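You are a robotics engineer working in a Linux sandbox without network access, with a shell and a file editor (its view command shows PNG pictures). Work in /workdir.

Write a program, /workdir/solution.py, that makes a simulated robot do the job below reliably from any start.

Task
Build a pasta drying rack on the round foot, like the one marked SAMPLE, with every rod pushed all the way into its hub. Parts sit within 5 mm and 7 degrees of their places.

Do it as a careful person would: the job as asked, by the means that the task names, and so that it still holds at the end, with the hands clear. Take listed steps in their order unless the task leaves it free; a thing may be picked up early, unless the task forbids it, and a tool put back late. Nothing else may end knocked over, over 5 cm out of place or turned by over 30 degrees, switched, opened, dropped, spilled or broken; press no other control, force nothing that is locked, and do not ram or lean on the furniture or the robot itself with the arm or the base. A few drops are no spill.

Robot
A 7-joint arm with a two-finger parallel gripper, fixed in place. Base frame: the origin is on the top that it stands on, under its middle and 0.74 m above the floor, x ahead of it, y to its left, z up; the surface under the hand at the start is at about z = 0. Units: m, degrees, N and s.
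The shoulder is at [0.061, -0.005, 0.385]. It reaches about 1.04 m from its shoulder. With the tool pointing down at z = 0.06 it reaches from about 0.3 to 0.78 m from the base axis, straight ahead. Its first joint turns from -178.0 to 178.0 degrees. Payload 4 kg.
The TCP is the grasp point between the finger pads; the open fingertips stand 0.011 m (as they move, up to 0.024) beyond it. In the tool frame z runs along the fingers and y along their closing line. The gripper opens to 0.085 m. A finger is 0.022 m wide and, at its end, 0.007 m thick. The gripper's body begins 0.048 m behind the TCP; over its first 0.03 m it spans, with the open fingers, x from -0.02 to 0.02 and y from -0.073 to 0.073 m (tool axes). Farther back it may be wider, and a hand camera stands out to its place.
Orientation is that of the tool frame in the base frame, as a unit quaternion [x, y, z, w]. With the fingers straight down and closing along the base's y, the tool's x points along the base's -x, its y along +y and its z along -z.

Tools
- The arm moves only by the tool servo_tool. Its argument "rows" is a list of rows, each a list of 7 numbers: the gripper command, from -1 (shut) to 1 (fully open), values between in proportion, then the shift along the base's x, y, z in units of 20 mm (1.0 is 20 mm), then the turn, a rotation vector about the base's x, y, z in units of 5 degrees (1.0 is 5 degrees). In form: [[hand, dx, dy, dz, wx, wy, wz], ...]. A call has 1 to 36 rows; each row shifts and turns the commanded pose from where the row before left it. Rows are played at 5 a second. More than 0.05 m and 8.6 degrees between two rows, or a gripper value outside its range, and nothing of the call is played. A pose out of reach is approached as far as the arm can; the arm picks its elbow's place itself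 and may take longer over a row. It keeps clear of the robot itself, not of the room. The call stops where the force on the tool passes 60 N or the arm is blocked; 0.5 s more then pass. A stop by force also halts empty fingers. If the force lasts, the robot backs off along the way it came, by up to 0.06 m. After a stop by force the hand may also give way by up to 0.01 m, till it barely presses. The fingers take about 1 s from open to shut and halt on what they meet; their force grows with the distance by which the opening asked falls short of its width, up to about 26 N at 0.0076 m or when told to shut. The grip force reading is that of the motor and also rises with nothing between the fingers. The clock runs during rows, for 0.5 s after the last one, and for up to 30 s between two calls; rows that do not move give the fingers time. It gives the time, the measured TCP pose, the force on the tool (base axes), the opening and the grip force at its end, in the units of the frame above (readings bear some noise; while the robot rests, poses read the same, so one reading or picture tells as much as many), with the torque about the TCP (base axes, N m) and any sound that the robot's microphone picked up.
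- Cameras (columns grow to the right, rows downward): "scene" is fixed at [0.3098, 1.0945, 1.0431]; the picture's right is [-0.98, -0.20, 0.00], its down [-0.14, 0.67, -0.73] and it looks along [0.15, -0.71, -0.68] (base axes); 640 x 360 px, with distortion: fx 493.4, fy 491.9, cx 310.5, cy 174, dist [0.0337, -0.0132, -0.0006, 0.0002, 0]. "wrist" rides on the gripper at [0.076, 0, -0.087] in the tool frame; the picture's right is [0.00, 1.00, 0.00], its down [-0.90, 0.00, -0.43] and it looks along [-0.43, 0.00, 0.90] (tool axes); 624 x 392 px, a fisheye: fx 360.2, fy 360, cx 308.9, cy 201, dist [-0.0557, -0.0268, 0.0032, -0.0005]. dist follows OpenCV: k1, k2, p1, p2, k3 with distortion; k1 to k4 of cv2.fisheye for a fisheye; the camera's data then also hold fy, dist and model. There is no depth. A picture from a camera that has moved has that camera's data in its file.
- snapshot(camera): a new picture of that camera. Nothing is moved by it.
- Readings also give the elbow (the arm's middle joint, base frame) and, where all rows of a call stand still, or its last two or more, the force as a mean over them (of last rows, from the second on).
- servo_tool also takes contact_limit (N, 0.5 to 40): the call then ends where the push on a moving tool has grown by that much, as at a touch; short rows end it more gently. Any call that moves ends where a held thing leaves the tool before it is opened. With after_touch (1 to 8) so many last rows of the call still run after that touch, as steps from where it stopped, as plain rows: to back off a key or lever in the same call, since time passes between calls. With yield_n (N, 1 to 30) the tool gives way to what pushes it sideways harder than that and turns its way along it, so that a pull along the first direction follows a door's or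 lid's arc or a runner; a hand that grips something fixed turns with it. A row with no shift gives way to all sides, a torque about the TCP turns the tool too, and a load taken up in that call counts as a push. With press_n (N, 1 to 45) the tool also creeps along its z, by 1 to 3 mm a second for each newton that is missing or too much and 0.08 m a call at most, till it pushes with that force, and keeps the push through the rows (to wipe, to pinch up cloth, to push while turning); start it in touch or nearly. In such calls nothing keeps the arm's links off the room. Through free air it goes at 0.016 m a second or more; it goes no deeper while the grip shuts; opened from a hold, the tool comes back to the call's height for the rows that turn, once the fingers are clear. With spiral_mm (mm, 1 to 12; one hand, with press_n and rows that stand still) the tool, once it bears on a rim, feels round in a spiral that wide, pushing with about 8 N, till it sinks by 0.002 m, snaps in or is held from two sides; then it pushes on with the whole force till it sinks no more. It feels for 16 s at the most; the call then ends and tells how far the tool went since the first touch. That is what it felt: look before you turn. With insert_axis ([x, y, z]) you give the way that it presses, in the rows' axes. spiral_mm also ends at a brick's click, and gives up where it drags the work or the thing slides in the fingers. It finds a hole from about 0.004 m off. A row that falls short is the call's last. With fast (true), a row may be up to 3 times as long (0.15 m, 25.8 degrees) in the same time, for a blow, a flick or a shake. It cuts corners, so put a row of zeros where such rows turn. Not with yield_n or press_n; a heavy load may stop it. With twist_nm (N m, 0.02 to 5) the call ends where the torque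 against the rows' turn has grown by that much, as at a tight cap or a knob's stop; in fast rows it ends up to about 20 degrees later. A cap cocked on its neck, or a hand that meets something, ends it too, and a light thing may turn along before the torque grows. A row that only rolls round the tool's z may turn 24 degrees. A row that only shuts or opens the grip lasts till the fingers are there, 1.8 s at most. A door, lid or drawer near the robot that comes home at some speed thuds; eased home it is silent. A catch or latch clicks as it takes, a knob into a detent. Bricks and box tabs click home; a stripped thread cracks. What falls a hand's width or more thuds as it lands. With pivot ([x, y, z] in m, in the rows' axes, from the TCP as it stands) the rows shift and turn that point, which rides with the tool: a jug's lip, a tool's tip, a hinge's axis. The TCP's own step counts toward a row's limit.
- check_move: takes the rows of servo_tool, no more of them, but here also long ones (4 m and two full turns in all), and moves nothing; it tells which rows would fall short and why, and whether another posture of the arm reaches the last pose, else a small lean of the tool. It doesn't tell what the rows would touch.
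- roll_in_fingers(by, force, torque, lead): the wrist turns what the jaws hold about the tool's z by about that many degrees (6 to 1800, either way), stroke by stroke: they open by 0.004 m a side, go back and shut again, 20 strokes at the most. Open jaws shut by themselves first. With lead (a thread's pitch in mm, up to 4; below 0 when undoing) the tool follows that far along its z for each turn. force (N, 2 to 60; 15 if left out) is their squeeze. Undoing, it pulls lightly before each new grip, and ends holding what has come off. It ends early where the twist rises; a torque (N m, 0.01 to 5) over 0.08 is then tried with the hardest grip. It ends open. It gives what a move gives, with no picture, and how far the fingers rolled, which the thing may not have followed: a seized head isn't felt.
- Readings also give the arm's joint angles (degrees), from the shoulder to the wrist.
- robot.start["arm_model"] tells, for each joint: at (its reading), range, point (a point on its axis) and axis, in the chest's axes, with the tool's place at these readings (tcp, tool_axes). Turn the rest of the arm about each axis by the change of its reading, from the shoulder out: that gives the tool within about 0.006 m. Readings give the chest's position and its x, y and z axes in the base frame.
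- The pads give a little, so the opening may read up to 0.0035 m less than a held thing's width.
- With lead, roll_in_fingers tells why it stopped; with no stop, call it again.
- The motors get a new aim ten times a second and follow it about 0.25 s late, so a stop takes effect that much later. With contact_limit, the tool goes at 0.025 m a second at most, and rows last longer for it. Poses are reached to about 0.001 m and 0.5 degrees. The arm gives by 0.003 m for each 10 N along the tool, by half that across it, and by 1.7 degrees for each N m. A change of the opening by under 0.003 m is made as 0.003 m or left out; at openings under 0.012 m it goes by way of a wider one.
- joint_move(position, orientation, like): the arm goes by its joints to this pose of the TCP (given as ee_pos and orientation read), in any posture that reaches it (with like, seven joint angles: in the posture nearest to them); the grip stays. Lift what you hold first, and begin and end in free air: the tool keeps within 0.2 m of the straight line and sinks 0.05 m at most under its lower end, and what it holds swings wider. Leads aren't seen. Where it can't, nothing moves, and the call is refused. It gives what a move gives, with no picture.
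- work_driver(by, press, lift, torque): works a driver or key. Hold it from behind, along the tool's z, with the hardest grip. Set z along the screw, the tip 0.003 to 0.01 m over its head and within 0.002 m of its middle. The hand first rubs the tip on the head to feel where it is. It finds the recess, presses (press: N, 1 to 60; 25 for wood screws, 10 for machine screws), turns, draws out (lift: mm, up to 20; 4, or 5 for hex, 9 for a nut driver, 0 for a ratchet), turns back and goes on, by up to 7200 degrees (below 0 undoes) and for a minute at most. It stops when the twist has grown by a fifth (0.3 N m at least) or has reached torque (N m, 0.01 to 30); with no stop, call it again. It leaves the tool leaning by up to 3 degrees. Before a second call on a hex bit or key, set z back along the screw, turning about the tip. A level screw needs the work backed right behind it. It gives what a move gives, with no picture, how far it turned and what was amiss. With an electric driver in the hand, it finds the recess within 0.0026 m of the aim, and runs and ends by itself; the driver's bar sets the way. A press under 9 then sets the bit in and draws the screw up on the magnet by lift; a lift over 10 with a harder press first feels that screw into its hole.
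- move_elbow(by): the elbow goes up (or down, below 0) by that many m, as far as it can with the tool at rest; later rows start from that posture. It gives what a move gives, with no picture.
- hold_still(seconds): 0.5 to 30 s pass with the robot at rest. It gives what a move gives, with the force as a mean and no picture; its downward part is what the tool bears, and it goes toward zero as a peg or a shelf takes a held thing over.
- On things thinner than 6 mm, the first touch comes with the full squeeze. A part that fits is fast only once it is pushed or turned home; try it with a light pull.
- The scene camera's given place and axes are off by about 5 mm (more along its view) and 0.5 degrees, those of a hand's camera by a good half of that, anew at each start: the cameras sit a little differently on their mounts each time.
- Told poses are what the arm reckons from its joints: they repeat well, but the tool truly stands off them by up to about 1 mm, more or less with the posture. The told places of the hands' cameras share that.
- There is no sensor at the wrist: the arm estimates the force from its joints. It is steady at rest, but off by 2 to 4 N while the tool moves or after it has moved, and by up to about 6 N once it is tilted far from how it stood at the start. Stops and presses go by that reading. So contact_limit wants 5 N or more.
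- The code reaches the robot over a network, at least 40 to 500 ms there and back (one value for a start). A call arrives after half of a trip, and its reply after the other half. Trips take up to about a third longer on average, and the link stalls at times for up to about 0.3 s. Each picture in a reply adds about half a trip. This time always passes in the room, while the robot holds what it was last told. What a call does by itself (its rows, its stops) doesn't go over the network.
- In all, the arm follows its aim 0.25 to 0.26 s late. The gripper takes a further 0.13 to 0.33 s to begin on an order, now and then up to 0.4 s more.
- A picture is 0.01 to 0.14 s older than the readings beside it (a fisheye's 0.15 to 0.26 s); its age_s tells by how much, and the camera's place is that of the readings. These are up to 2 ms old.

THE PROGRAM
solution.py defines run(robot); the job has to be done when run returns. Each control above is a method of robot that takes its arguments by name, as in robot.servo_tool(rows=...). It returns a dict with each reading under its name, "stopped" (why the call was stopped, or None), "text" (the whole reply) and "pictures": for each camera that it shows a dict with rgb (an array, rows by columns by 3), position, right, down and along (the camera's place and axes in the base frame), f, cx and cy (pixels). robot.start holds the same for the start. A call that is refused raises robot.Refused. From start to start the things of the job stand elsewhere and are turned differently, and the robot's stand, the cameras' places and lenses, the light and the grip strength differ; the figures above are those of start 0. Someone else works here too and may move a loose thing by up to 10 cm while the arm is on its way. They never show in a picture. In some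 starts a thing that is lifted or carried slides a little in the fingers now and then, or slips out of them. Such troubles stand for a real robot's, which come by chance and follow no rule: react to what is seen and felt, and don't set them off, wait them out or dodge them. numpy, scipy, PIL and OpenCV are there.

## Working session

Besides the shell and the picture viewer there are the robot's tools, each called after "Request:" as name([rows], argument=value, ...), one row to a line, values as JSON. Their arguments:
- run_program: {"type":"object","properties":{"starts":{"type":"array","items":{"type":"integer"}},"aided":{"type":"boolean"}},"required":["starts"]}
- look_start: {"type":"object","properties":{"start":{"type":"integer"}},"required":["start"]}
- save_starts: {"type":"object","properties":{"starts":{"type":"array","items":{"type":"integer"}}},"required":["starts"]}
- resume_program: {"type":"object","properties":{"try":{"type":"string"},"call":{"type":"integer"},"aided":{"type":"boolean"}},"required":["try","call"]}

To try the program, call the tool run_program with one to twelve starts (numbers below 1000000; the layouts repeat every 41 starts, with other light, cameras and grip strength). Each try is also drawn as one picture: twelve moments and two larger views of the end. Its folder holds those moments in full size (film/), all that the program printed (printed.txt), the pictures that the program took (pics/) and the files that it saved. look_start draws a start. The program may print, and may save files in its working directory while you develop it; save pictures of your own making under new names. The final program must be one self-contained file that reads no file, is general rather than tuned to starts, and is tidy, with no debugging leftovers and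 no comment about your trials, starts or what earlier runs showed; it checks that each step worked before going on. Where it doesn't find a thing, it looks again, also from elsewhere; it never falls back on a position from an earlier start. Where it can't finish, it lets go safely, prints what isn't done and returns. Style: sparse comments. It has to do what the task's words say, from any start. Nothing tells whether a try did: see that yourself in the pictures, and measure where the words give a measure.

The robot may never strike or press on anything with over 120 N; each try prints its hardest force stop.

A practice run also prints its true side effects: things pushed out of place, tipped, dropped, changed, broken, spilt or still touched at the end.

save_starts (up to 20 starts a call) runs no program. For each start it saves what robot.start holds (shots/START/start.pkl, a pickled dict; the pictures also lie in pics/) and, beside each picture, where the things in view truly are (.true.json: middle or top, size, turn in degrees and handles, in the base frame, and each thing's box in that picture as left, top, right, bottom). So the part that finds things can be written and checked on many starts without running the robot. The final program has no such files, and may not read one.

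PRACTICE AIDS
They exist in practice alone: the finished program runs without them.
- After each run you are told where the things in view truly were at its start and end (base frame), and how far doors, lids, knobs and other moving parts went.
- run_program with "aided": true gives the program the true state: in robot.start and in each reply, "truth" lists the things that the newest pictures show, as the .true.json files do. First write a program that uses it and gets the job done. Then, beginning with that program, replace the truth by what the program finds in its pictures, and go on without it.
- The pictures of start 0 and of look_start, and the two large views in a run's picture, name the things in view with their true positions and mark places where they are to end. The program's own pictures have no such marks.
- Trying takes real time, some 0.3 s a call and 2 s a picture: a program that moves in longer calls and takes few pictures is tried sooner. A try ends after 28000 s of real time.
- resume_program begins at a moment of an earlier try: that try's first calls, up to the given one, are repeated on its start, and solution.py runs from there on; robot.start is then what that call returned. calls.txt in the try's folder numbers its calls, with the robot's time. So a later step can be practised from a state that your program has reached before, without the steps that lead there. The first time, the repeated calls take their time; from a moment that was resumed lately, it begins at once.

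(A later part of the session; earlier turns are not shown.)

View /workdir/pics/a.png

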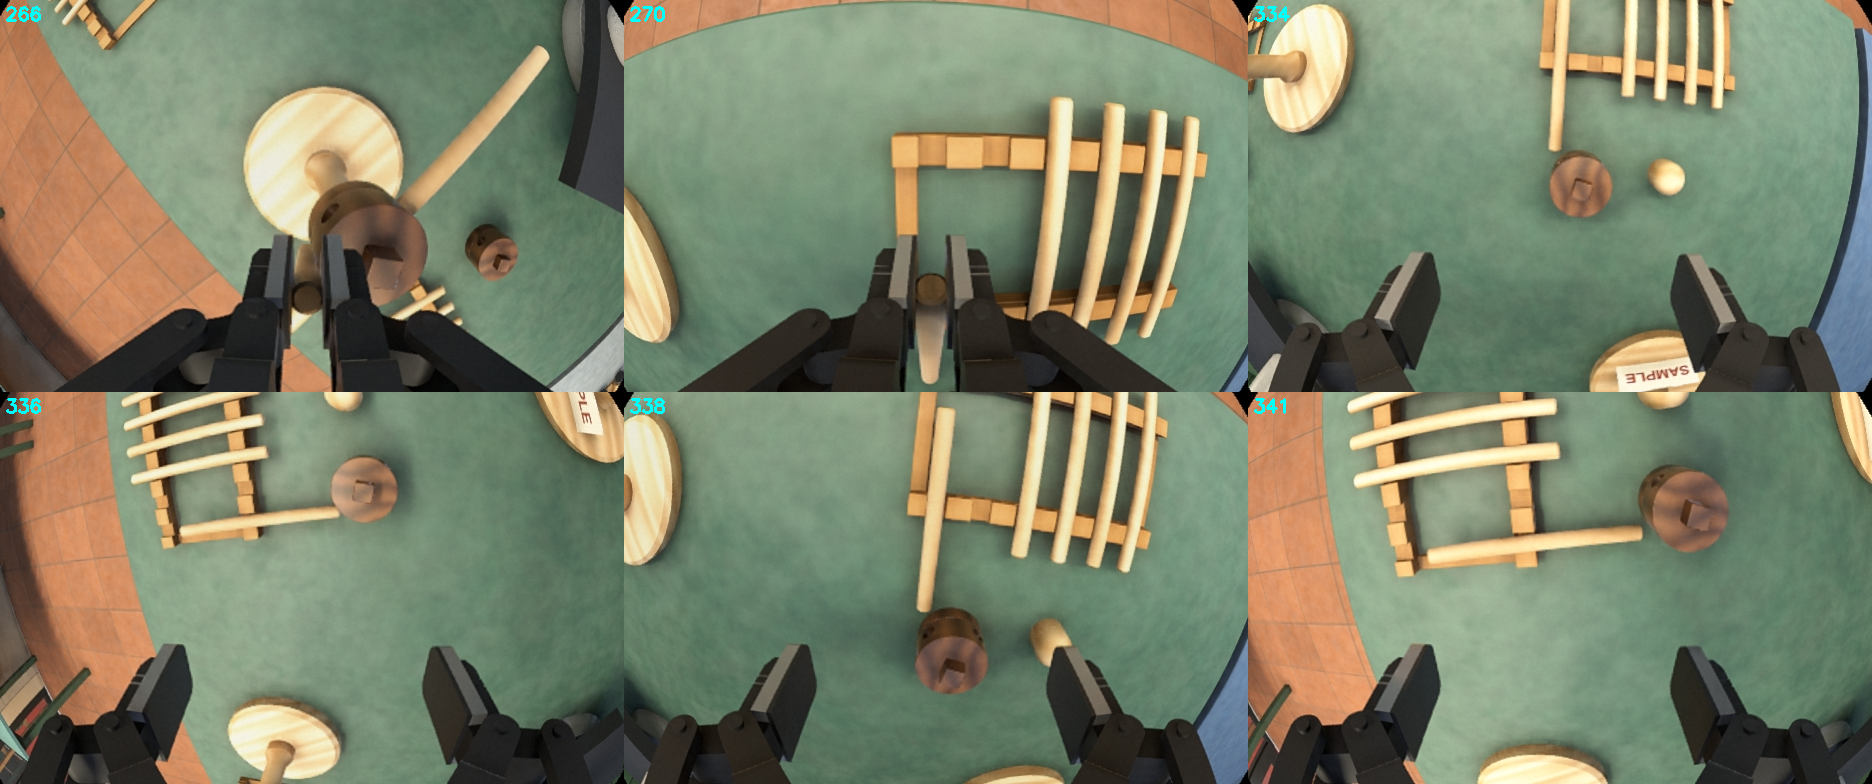

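View /workdir/pics/b.png

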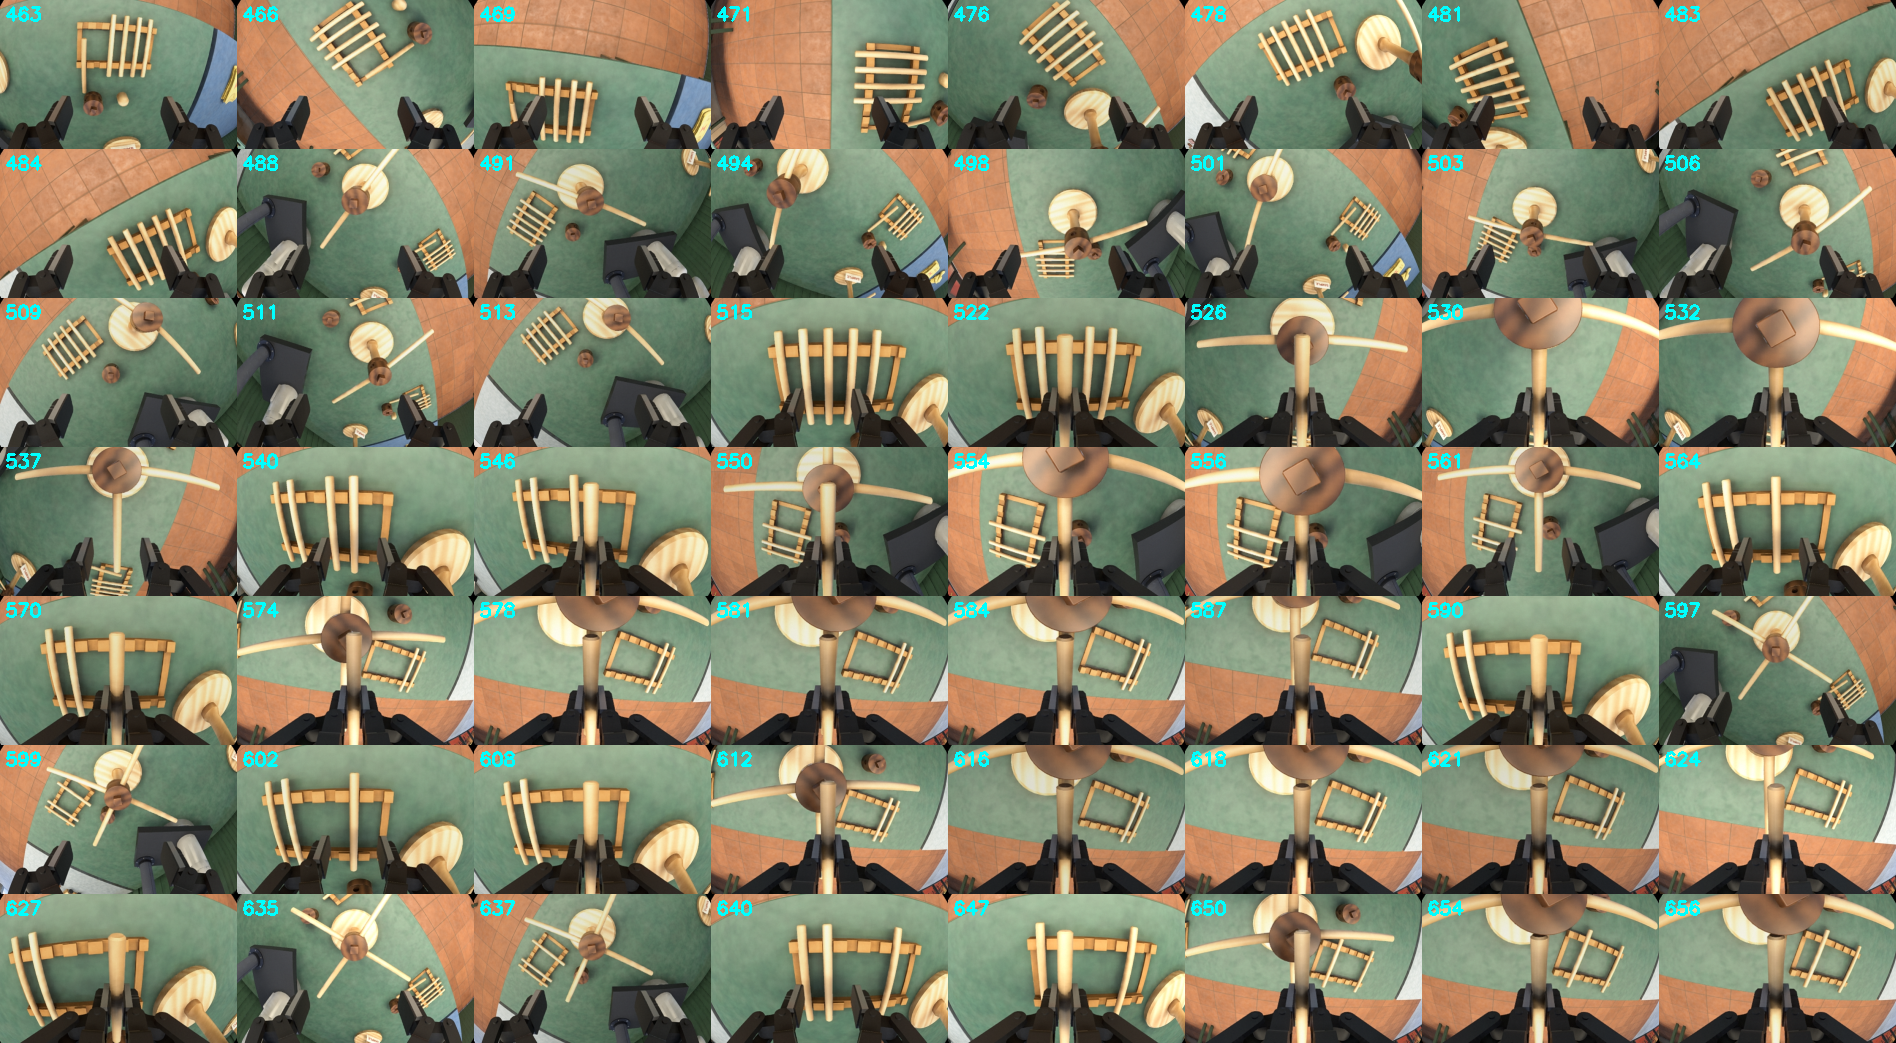

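```bash
cd /workdir && wc -l src/*.py && cat src/p5_job.py
```

```text
  136 src/p1_base.py
   77 src/p2_cam.py
  149 src/p2b_find.py
  272 src/p2c_fit.py
  340 src/p3_kin.py
   90 src/p4_arm.py
  960 src/p5_job.py
 2024 total


# ---------------------------------------------------------------- the job

class Job:
    def __init__(self, robot):
        self.robot, self.arm = robot, Arm(robot)
        self.mount = np.zeros(6)
        self.maps, self.middle = [], azimuth(self.arm.p)
        self.fixed, self.loose, self.lost, self.stack, self.spokes = [], [], [], [], {}
        self.slots, self.pushed, self.unseen = [], [], set()
        self.held, self.span, self.slid = None, 0., False
        self.setbacks, self.bumps, self.rng = 0, 0, np.random.default_rng(0)
        eye, axes = lens_frame(robot.start['pictures']['wrist'])
        self.lens = (eye - self.arm.p) @ self.arm.R, axes @ self.arm.R

    # ------------------------------------------------------------ moving and looking

    def parts(self):
        return self.fixed + self.loose + self.stack + list(self.spokes.values())

    def wall(self):
        """Wide drums that stand for the wall close behind the robot and the sample."""
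        faces = [(SHOULDER, self.middle + turn) for turn in (-25, 25)]
        faces += [(part.p, azimuth(part.p) + np.copysign(90, self.middle - azimuth(part.p))) for part in self.fixed[:1]]
        return [[*(p - 2.17 * toward(facing))[:2], 2., 0., 2.] for p, facing in faces]

    def in_reach(self, spot):
        return 0.1 < flat(spot - SHOULDER) < 0.88 and all(flat(spot - [x, y, 0]) > r + 0.12 for x, y, r, _, _ in self.wall())

    def room(self, without=(), extra=()):
        extra = list(extra) + [self.home(key) for key in self.unseen]
        bars, drums = obstacles(part for part in self.parts() + extra if part not in without)
        return Room(bars, drums + self.wall())

    def clutter(self, without):
        """What is on the table, without the table itself."""
        room = Room(*obstacles(part for part in self.parts() if part is not without))
        room.drums = room.drums[1:]
        return room

    def hand(self):
        return hand_balls(self.arm.width, self.held.balls()) if self.held else hand_balls(self.arm.opening)

    def carried(self):
        return self.held.carried_to(self.arm.p, self.arm.R)

    def variety(self, count):
        """Small random costs that make a repeated attempt choose differently."""
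        return 0.7 * self.setbacks * self.rng.random(count)

    def check_hold(self):
        if self.held and self.arm.width < self.span - 0.004:
            self.lost.append(self.carried())
            self.held = None
            raise Trouble(f'the {self.lost[-1].kind} slipped out of the fingers')

    def go(self, pose):
        for _ in range(3):
            if self.arm.wound_up() and not self.held:
                aloft = cartesian(np.array([[azimuth(self.arm.p), 0.4, 0.55, 0, 0, 0]]))[0]
                self.arm.follow(self.room().route(self.arm.pose, aloft, self.hand()))
                if self.arm.p[2] > 0.5:
                    self.arm.unwind()
            arrived = self.arm.follow(self.room().route(self.arm.pose, pose, self.hand()))
            self.check_hold()
            if arrived:
                return
            if self.arm.reading['stopped'] or self.arm.loaded():
                self.bumps += 1
                raise Trouble('the arm ran into something')
        raise Trouble('the arm did not get where it should')

    def go_to_best(self, poses, cost, excuse):
        """Goes to the cheapest of the poses to which a way is found; returns its index."""
        for i in np.argsort(cost)[:4]:
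            if np.isfinite(cost[i]):
                with contextlib.suppress(NoWay):
                    self.go(poses[i])
                    return i
        raise NoWay(excuse)

    def line(self, pose, step=0.02, rest=0, **options):
        arrived = self.arm.line(pose, step, rest, **options)
        self.check_hold()
        return arrived

    def trace(self, poses):
        self.arm.play(np.array(poses), rest=2)
        self.check_hold()

    def look(self):
        # A picture is older than its readings, so the hand has to be at rest beforehand.
        time.sleep(0.5)
        reply = self.robot.snapshot(camera='wrist')
        picture, self.arm.width = reply['pictures']['wrist'], reply.get('grip_width', self.arm.width)
        self.check_hold()
        eye, axes = lens_frame(picture)
        R = Rot.from_matrix(axes.T @ self.lens[1]).as_matrix()
        return View(picture, eye - R @ self.lens[0], R, self.arm.width, self.mount)

    def look_at(self, point, distance, turns=(0, -45, 45)):
        """A view of the point from that far behind it, with the hand turned by about one of the turns."""
        self.arm.opening = 0.085
        angles = grid(azimuth(point) + np.array(turns), range(-30, 51, 10), range(-30, 31, 10))
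        poses = backed(poses_at(point, angles), distance)
        cost = self.room().cost(poses, self.hand()) + 2 * lean_cost(poses) + np.abs(wrap(angles[:, 0] - angles[0, 0])) / 90
        try:
            self.go_to_best(poses, cost + self.variety(len(cost)) / 2, 'found no place to look from')
        except NoWay:
            if distance > 0.45:
                raise
            return self.look_at(point, distance + 0.06, turns)
        return self.look()

    def look_twice(self, point, distance):
        return [self.look_at(point, distance, turns) for turns in ((50, 80, 25), (-50, -80, -25))]

    def overlook(self, direction, pitch):
        self.arm.opening = 0.085
        self.go(cartesian(np.array([[min(direction, 88), 0.35 + 0.005 * pitch, 0.47, 0, pitch, 0]]))[0])
        return self.look()

    def without_known(self, views):
        """The views with all known things left out, but for the foot, on which a part may lie."""
        bars, drums = obstacles(part for part in self.parts() if part.kind != 'foot')
        for view in views:
            view.hide(bars + [[x, y, low, x, y, high, r] for x, y, r, low, high in drums if r < 0.1])
        return views

    # ------------------------------------------------------------ finding the parts

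    def of_kind(self, kind):
        return [part for part in self.loose if part.kind == kind]

    def taken(self, but=None):
        spots = [(part.p, RADIUS[part.kind]) for part in self.loose + self.stack[:1] if part is not but and part.upright]
        for part in self.fixed:
            if part.kind == 'sample':
                spots.append((part.p, 0.1))
            else:
                spots += [(part.p + part.R @ [x, 0, z], 0.04) for x, z in grid([-0.06, 0, 0.06], [-0.04, 0.04])]
        return spots

    def survey(self):
        self.arm.opening = 0.085
        self.arm.line(moved(self.arm.pose, (0.46 - self.arm.p[2]) * UP), 0.04)
        start = azimuth(np.array(self.robot.start['ee_pos'])) + 7 * self.setbacks
        self.maps = [self.overlook(start + turn, 23) for turn in (0, 32, -32)]
        cradles = find_cradles(self.maps)
        self.middle = azimuth(sum(score ** 4 * unit(spot - SHOULDER) for score, spot, _ in cradles) + SHOULDER)
        for more in (((-85, 10), (-55, 20), (-25, 40), (25, 40), (55, 20)),
                     ((70, 30), (35, 15), (0, 35), (-35, 15), (-70, 30), (-75, 0), (-50, 45))):
            self.maps += [self.overlook(self.middle + turn, pitch) for turn, pitch in more]
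            cradles, (score, spot) = find_cradles(self.maps), find_sample(self.maps)
            if score > 0.45 * 0.96 ** self.setbacks and min(found[0] for found in cradles) > 0.55 * 0.85 ** self.setbacks:
                break
        else:
            raise Trouble('the sample and the two cradles of rods were not all found')
        self.fixed, self.loose = [Part('sample', spot)], []
        self.note_cradles(cradles)
        for kind in dict.fromkeys(sorted(ORDER, key=RADIUS.get, reverse=True)):
            found = find_standing(kind, self.maps, ORDER.count(kind), self.taken())
            self.loose += [Part(kind, spot) for score, spot in found if score > 0.3 and self.in_reach(spot)]

    def note_cradles(self, cradles):
        self.middle = np.mean([azimuth(spot) for _, spot, _ in cradles])
        self.fixed[1:] = [Part.lying('cradle', spot, angle) for _, spot, angle in cradles]
        self.loose = [part for part in self.loose if not part.cradled]
        self.loose += [Part('rod', cradle.p + slot * SLOT_GAP * cradle.R[:, 0], cradle.R, cradled=True)
                       for cradle in self.fixed[1:] for slot in np.arange(-2.5, 3)]

    def refresh(self, part, views, radius=0.13):
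        """Updates a standing part from the views; tells whether it was found."""
        quality, found = fit_standing(part.kind, views, part.p)
        if quality < 0.7:
            for score, spot in find_standing(part.kind, views, 2, self.taken(part), (part.p, radius)):
                if score > 0.2:
                    quality, found = max((quality, found), fit_standing(part.kind, views, spot), key=lambda f: f[0])
        if quality > 0.55:
            part.p, part.R = found.p, found.R
        return quality > 0.55

    @staticmethod
    def refresh_lying(part, view):
        quality, found = fit_lying(part, view)
        if quality > 0.53:
            part.p, part.R = found.p, found.R
        return quality > 0.53

    def inspect(self, part):
        """Looks at a standing part from near, then from farther off and from other sides."""
        for distance, turns in ((0.12, (0, -45, 45)), (0.24, (60, -60, 0)), (0.3, (-60, 0, 60))):
            if self.refresh(part, [self.look_at(part.point(HEIGHT[part.kind]), distance, turns)], distance + 0.02):
                return True
        return False

    def identify(self, kind, spot):
        """Looks for a part near the spot, however it lies; once two looks agree, it is added to the loose ones."""
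        spot = at(spot, 0)
        for again, (needed, distance) in enumerate(((0.42, 0.24), (0.58, 0.16), (0.58, 0.16))):
            quality, part = fit_fallen(kind, self.without_known(self.look_twice(spot + 0.02 * UP, distance)), spot)
            if quality < needed:
                return None
            if again and flat(part.middle - spot) < 0.02:
                break
            spot = at(part.middle, 0)
        else:
            return None
        if part.upright:
            part = Part(kind, at(part.p, part.p[2] * (part.p[2] > 0.006)))
        self.loose.append(part)
        return part

    def seek(self, kind, near=None):
        """Finds one more part of the kind: near where it was last, else anywhere on the table."""
        def places():
            if near is not None and self.in_reach(near):
                yield near
            self.maps = [self.overlook(self.middle + turn + 4 * self.setbacks, pitch)
                         for turn, pitch in ((-60, 20), (-40, 40), (-25, 10), (0, 40), (10, 10), (30, 40), (50, 15))]
            standing = [] if kind == 'rod' else find_standing(kind, self.maps, 1, self.taken())
            spots = [spot for score, spot in standing if score > 0.4] + stray_wood(kind, self.without_known(self.maps))
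            yield from [spot for spot in spots if self.in_reach(spot)][:5]
            yield from [part.p for part in self.stack[:1] + self.fixed[1:]]

        for spot in places():
            part = self.identify(kind, spot)
            if part:
                return part
        raise Trouble(f'a {kind} was not found')

    def loss(self, part, excuse):
        """Notes that a part has to be looked for again."""
        self.loose.remove(part)
        self.lost.append(part)
        return Trouble(excuse)

    def confirm(self, part):
        if self.inspect(part):
            return part
        self.loose.remove(part)
        return self.seek(part.kind, part.p)

    def take_stock(self):
        """Surveys the table, measures the camera's mounting on the foot, then makes sure of each standing part."""
        self.survey()
        foot = self.confirm(self.of_kind('foot')[0]) if self.of_kind('foot') else self.seek('foot')
        views = [self.look_at(foot.point(0.03), distance, (turn, turn / 2)) for turn, distance in
                 ((90, 0.21), (90, 0.09), (0, 0.09), (-90, 0.09), (-90, 0.21), (0, 0.21))]
        quality, self.mount = fit_mount(views, foot)
        if quality < 0.6:
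            self.mount = np.zeros(6)
            raise Trouble('the pictures of the foot do not agree')
        self.refresh(foot, views)
        for view in self.maps:
            view.remount(self.mount)
        self.note_cradles(find_cradles(self.maps))
        for part in sorted(self.loose, key=lambda part: azimuth(part.p)):
            if part.upright and part is not foot:
                self.confirm(part)
        for kind in ORDER:
            while len(self.of_kind(kind)) < ORDER.count(kind):
                self.seek(kind)

    # ------------------------------------------------------------ picking up and setting down

    def pick_costs(self, part, angles, extra=()):
        poses, balls = grasps(part, angles), hand_balls(gape(grip_width(part)))
        room = self.room([part], extra)
        cost = np.maximum(room.cost(backed(poses, 0.035), balls), room.cost(backed(poses, HOVER + 0.02), balls))
        cost += self.room([part] + self.loose + self.fixed[1:], extra).cost(moved(poses, 0.03 * UP), balls) / 4
        if not (part.upright or part.cradled):
            cost += 300 * np.maximum(0.004 - self.clutter(part).hand_gaps(poses, balls), 0)
        return cost + 2 * posture(poses)[2] ** 8 + lean_cost(poses) + 2 * AWKWARD * cornerwise(part, angles[:, 0])

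    def feel(self, view):
        """Measures how the part sits in the fingers; tells whether it could."""
        part, pads = self.held.carried_to(view.p, view.R), view.p + 0.014 * view.R[:, 2]
        starts = [(0, 0, 0), (0, 0, 0.005), (0.005, 0, 0), (-0.005, 0, 0), (0.01, 0, 0.002), (-0.01, 0, 0.002),
                  (0, 0, 0.002, 0, 6), (0, 0, 0.002, 0, -6), (0, 0, 0.002, 0, 14), (0, 0, 0.002, 0, -14)]
        freely = [view], [0.006, 0.0005, 0.005], [0.3, 6, 0.5], view.R, pads, starts
        quality, found = measure(part, *freely)
        end = ROD_HALF * (part.kind == 'rod')
        over_the_table = part.p[2] < 0.15
        if end and over_the_table and (shift := length_shift(found, view)):
            quality, found = measure(Part('rod', found.point(shift), found.R), *freely)
        mm, degrees = {'post': (4, 2.6), 'rod': (3 + self.setbacks,) * 2}.get(part.kind, (2, 2.6))
        if np.linalg.norm(found.point(end) - part.point(end)) < mm / 1000 and found.axis @ part.axis > np.cos(np.radians(degrees)):
            found = measure(part, [view], [0.003, 0.0005, 0], [0.3, 0.3 if end else 1, 0.5], view.R, pads)[1]
        else:
            self.slid = True
        if end:
            found = Part('rod', found.point(end_shift(found, [view], found.axis)), found.R)
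        if quality > 0.55:
            self.held = found.seen_from(view.p, view.R)
< truncated lines 306-656 >
...      arm.opening = 0.07
        self.line(back, rest=4)

    # ------------------------------------------------------------ the rods

    def take_rod(self, home):
        """Picks up a rod in a way that suits its place; a fallen one goes by way of a cradle."""
        by_pitch = entry_costs(home, grid(PITCHES, ROLLS), self.room()).reshape(len(PITCHES), -1).min(1)

        def costs(_, angles):
            return by_pitch[np.searchsorted(PITCHES, angles[:, 1])]

        def rating(rod):
            angles = grasp_angles(rod)
            cost = min((self.pick_costs(rod, angles) + costs(rod, angles)).min(), 99)
            return cost / 4 + 12 * flat(rod.p - self.stack[0].p) - 30 * (not rod.cradled and self.setbacks < 4) + 3 * self.variety(1)[0]

        rod = min(self.of_kind('rod'), key=rating)
        for _ in range(2):
            if not rod.cradled:
                rod = self.retrieve(rod)
        self.fetch(rod, costs)

    def retrieve(self, rod):
        """Takes a fallen rod where the fingers have room, and puts it away."""
        offsets, costs = np.array([0.02, 0.01, 0., 0.04, 0.055, 0.068]), []
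        for rod.off_middle in offsets:
            costs.append(self.retake_cost(rod) + (rod.off_middle > 0.03))
        rod.off_middle = offsets[np.argmin(costs + self.variety(len(costs)))]
        self.pick(rod, lambda angles: np.abs(angles[:, 1] - 7.5) / 10)
        self.lift()
        return self.put_away()

    def rod_pose(self, key, angles, out, up=0., side=0., dip=0.):
        """The pose, turned about as the angles say, that holds the rod in line with its hole and that far out."""
        home, R = self.home(key), frames(np.r_[0, 0, 0, angles])
        R = spin(np.degrees(np.cross(R @ self.held.axis, home.axis - np.radians(dip) * UP))) @ R
        return placings(Part('rod', self.held.point(NOSE)), home.point(NOSE - out) + up * UP + side * home.R[:, 0], [angles_of(R)])[0]

    def add_rod(self, key):
        hub, home = self.stack[key[0]], self.home(key)
        if not self.of_kind('rod'):
            self.seek('rod')
        self.unseen.discard(key)
        self.take_rod(home)
        cost = entry_costs(home, grid([level_pitch(self.held)], ROLLS), self.room())
        if np.isinf(cost.min()):
            raise Trouble('the rod sits badly in the fingers')
        pose_at = functools.partial(self.rod_pose, key, [bearing(home.axis), level_pitch(self.held), ROLLS[cost.argmin()]])
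        self.sight(pose_at(*SIGHT))
        if self.slid:
            raise Trouble('the rod slid in the fingers')
        gap = self.push_home(hub, pose_at) if self.enter_hole(hub, pose_at) else np.inf
        if gap > 0.009 and self.draw_out(hub, pose_at):
            raise Trouble('a rod did not go into its hole')
        self.line(pose_at(np.clip(gap - 0.001, -0.0005, 0.012), dip=-1.5), 0.002, rest=1)
        self.let_go()
        view = self.look()
        self.refresh_top([view])
        if -0.0008 < gap < 0.0018 and fit_spoke(self.home(key), [view])[0] > 0.5:
            self.spokes[key] = self.home(key)
        elif not self.check_spoke(key, []):
            raise Trouble('a rod did not stay in its hole')

    def enter_hole(self, hub, pose_at):
        """Leans the rod's tip on the hole's lower rim and slides it up till the hub slips over it."""
        side = (0, 0, 0.001, -0.001)[self.setbacks % 4]
        self.line(pose_at(0.034, SIGHT[1] - 0.01))
        self.line(pose_at(0.028, -0.001, side), 0.015, rest=2)
        for approach, top in (((24, 20, 17), 3.5), ((), 6)):
            way = [(out, -1) for out in approach] + [(15, up) for up in np.arange(-1, top + 0.1, 0.5)] + [(14, top / 2), (13, 0)]
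            self.trace([pose_at(out / 1000, up / 1000, side) for out, up in way])
            if self.tip_gap(hub) < 0.0165:
                return True
        return False

    def rock(self, pose_at, start, end, up, swing, dip=1.):
        """Moves the rod along its hole, rocking it up and down so that it does not bind."""
        outs = np.r_[np.linspace(start, end, 13), np.full(4, end)]
        self.trace([pose_at(out, up + swing * np.sin(np.pi / 4 * k), dip=dip) for k, out in enumerate(outs)])

    def push_home(self, hub, pose_at):
        """Pushes the rod to the end of its hole; returns the gap that is left."""
        start, end = 0.013, -0.002
        for up, swing in ROCKING:
            self.rock(pose_at, start, end, up, swing)
            start, end, gap = 0.004, -0.003, self.tip_gap(hub)
            if gap < 0.0018:
                break
        return gap

    def draw_out(self, hub, pose_at):
        """Draws the rod out of its hole, and lifts it only if the hub has stayed behind; tells whether it has."""
        for up, swing in ROCKING[1:]:
            self.line(pose_at(0.013), 0.002)
            self.rock(pose_at, 0.013, 0.026, up, swing, 0.)
            if self.tip_gap(hub, 0.6) > 0.02:
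                self.line(pose_at(0.04), 0.005)
                return self.line(pose_at(0.04, SIGHT[1] - 0.01))
        return False

    def tip_gap(self, hub, needed=0.3):
        """How far the held rod's tip is from the end of its hole, going by where the hub is seen."""
        view = self.look()
        rod = self.held.carried_to(view.p, view.R)
        axes = Part.lying('rod', rod.p, bearing(rod.axis)).R
        gap = (hub.p - rod.point(ROD_HALF)) @ axes[:, 2] - HOLE_END
        starts = [(0, 0, z) for z in sorted(np.arange(0, 0.022, 0.003) - gap, key=abs)] + [(x, 0, 0.004) for x in (-0.003, 0.003)]
        quality, found = measure(hub, [view], [0.005, 0, 0.01], [0, 0, 0], axes, starts=starts)
        return gap + (found.p - hub.p) @ axes[:, 2] if quality > needed else np.inf

    def home(self, key):
        return spoke(self.stack[key[0]], key[1])

    def offset(self, key):
        """How far a rod in its hole has swung sideways at its outer end, and how far it stands out."""
        home = self.home(key)
        side, _, along = (self.spokes[key].point(-ROD_HALF) - home.point(-ROD_HALF)) @ home.R
        return side, -along

    def is_home(self, key):
        return key in self.spokes and self.offset(key)[1] < 0.002 + 0.0005 * self.pushed.count(key)

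    def find_spoke(self, key, views):
        """Measures the rod in a hole, with more looks if anything is amiss; tells whether it is there."""
        for distance in (0, 0.16, 0.21):
            if distance:
                views = self.look_twice(at(self.home(key).p, self.stack[-1].middle[2]), distance)
                self.refresh_top(views)
            quality, rod = fit_spoke(self.home(key), views)
            self.spokes[key] = rod if quality > 0.5 else self.home(key)
            if quality > 0.5 and (distance or self.is_home(key)):
                self.unseen.discard(key)
                return True
        del self.spokes[key]
        self.unseen.add(key)
        return False

    def check_spoke(self, key, views):
        if not self.find_spoke(key, views):
            self.lost.append(Part('rod', at(self.home(key).p, 0)))
        return key in self.spokes

    def straddle(self, key, side, travel=0.):
        """Puts the open fingers around the outer end of a rod, that far to the side of its line."""
        rod, home = self.spokes[key], self.home(key)
        end = at(home.point(0.012 - self.offset(key)[1] - ROD_HALF), rod.point(0.012 - ROD_HALF)[2]) + side * home.R[:, 0]
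        poses = backed(poses_at(end, grid(bearing(home.axis) + [0, 180], range(-60, 61, 10), ROLLS)), 0.014)
        room, balls, self.arm.opening = self.room([rod]), hand_balls(0.05), 0.05
        cost = np.max([room.cost(p, balls) for p in (moved(poses, travel * (home.axis + UP)), backed(poses, 0.02), backed(poses, 0.04))], 0)
        cost += (poses[:, 5] / 20) ** 2 + lean_cost(poses) / 4
        self.line(poses[self.go_to_best(backed(poses, 0.04), cost, 'the end of a rod is out of reach')], 0.012, rest=2)

    def unstraddle(self):
        self.held = None
        self.arm.grip(0.03)
        self.line(backed(self.arm.pose, 0.04), 0.012)

    def align(self, key, overshoot):
        """Brings a rod in line by all but shutting the fingers on its outer end."""
        self.straddle(key, -overshoot * np.sign(self.offset(key)[0]))
        self.arm.grip(0.014)
        self.unstraddle()

    def push_in(self, key):
        """Takes a rod that stands out of its hole by the outer end, lifts it level and pushes it home."""
        arm, out = self.arm, self.offset(key)[1]
        self.straddle(key, 0., out + 0.005)
        if abs(arm.grip(0) - BODY_WIDTH['rod']) > 0.0025:
            raise Trouble('the fingers missed the end of a rod')
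        self.held, self.span = hanging(self.home(key), out).seen_from(arm.p, arm.R), BODY_WIDTH['rod']
        pose_at = functools.partial(self.rod_pose, key, arm.pose[3:])
        self.line(pose_at(out), 0.002)
        self.rock(pose_at, out, -0.003, 0., 0., 0.)
        self.line(pose_at(-0.001, dip=-2.), 0.002, rest=1)
        self.unstraddle()
        self.pushed.append(key)
        if not (self.check_spoke(key, []) and self.is_home(key)):
            raise Trouble('a rod did not go all the way in')

    # ------------------------------------------------------------ checking and recovering

    def find_rack(self):
        """Measures where the top of the rack is; returns the views."""
        foot, top = self.stack[0], self.stack[-1]
        views = self.look_twice(top.point(HEIGHT[top.kind]), 0.18)
        if not self.refresh_top(views):
            places = find_standing('foot', views, 3, self.taken(foot), (foot.p, 0.13)) + [(0, top.p)]
            quality, found = max((fit_standing(top.kind, views, at(spot, top.p[2])) for _, spot in places), key=lambda f: f[0])
            if quality < 0.45:
                raise Trouble('the rack was not found again')
            self.rack_moved(found.p, wrap(found.yaw - top.yaw, 90) * (top.kind != 'knob'))
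        return views

    def right_stack(self, foot):
        """Takes a stack that has stuck at a lean by its top, and brings that back over the foot."""
        top, width = self.stack[-1], grip_width(self.stack[-1])
        poses, self.arm.opening = grasps(top, grasp_angles(top)), gape(width)
        cost = self.seat_costs(poses, self.room([top]), width) + lean_cost(poses)
        pose = poses[self.go_to_best(backed(poses, HOVER), cost, 'the top of the rack is out of reach')]
        self.line(moved(pose, 0.002 * UP), 0.008, rest=1)
        self.arm.grip(0)
        self.line(moved(pose, at(foot.p - top.p, -0.001)), 0.001, rest=1)
        self.arm.grip(gape(width))
        self.line(backed(self.arm.pose, HOVER), 0.012)
        self.rack_moved(at(foot.p, top.p[2]))

    def check_rack(self):
        """Looks whether the rack stands straight, with all its rods in."""
        views = self.find_rack()
        quality, foot = measure(self.stack[0], views, [0.008, 0.008, 0], [0, 0, 0], starts=NEARBY)
        if quality > 0.45 and flat(foot.p - self.stack[-1].p) > 0.004:
            self.right_stack(foot)
            views = self.find_rack()
        doubtful = list(self.unseen)
        for key in list(self.spokes):
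            self.check_spoke(key, views)
        for key in doubtful:
            self.find_spoke(key, views)

    def on_rack(self, part):
        """Looks whether a part that was lost at the rack has stayed where it was to go."""
        level, hole = (self.pending() or [(0, None)])[0]
        if part.kind == 'rod':
            if hole is not None and np.linalg.norm(part.p - self.home((level, hole)).p) < 0.025:
                return self.find_spoke((level, hole), [])
        elif level and part.kind == ORDER[level] and hole is None and flat(part.p - self.stack[-1].p) < 0.06:
            seat = seat_on(self.stack[-1], part.kind)
            view = self.look_at(seat.point(HEIGHT[part.kind]), 0.12)
            return self.find_seated(seat) or self.find_cocked(seat, [view] + self.look_twice(seat.middle, 0.17))
        return False

    def free_hand(self):
        arm = self.arm
        self.look()
        if self.held:
            try:
                self.put_away()
            except NoWay:
                self.lower_anyhow()
        else:
            arm.grip(min(max(gape(self.span), arm.width), 0.085))
            if self.room().check(arm.pose[None], self.hand())[0][0] < 0.02:
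                self.line(backed(arm.pose, 0.05), 0.012)

    def recover(self):
        self.free_hand()
        self.lost = [part for part in self.lost if not self.on_rack(part)]
        if self.stack:
            self.check_rack()
        while self.lost:
            part = self.lost.pop()
            self.seek(part.kind, part.middle)

    def attempt(self, step):
        for self.setbacks in range(8):
            try:
                if self.setbacks:
                    self.recover()
                return step()
            except (Trouble, ValueError, self.robot.Refused) as trouble:
                print(f'Setback: {trouble}.')
                if self.bumps > 2:
                    break
        raise Trouble('too many setbacks')

    def pending(self):
        """What is left to do, in order, as (level, hole); without a hole it is the level's own part."""
        steps = [(level, hole) for level, kind in enumerate(ORDER) for hole in (None, 0, 2, 1, 3)[:5 if kind == 'hub' else 1]]
        return [(level, hole) for level, hole in steps if (level >= len(self.stack) if hole is None else not self.is_home((level, hole)))]

    def advance(self):
        for level, hole in self.pending()[:1]:
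            if hole is None:
                self.add_part(ORDER[level])
            elif (level, hole) in self.spokes:
                self.push_in((level, hole))
            else:
                self.add_rod((level, hole))
                if hole == 3:
                    self.check_rack()

    def finish(self):
        self.check_rack()
        for overshoot in (0.0015, 0.003):
            askew = [key for key in self.spokes if abs(self.offset(key)[0]) > 0.004]
            if self.pending() or not askew:
                return
            for key in askew:
                with contextlib.suppress(NoWay):
                    self.align(key, overshoot)
            self.check_rack()

    def build(self):
        for step in (self.take_stock, self.place_foot, self.clear_site):
            self.attempt(step)
        for _ in range(40):
            if not self.pending():
                self.attempt(self.finish)
            if not self.pending():
                return
            self.attempt(self.advance)


def run(robot):
    job = Job(robot)
    try:
        job.build()
    except Trouble as trouble:
        print(f'Giving up: {trouble}.')
        with contextlib.suppress(Trouble, ValueError, robot.Refused):
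            job.free_hand()
    left = [ORDER[level] if hole is None else f'a rod of hub {level - 1}' for level, hole in job.pending()]
    print(f'Not in place: {", ".join(left)}.' if left else 'The rack is built.')
```

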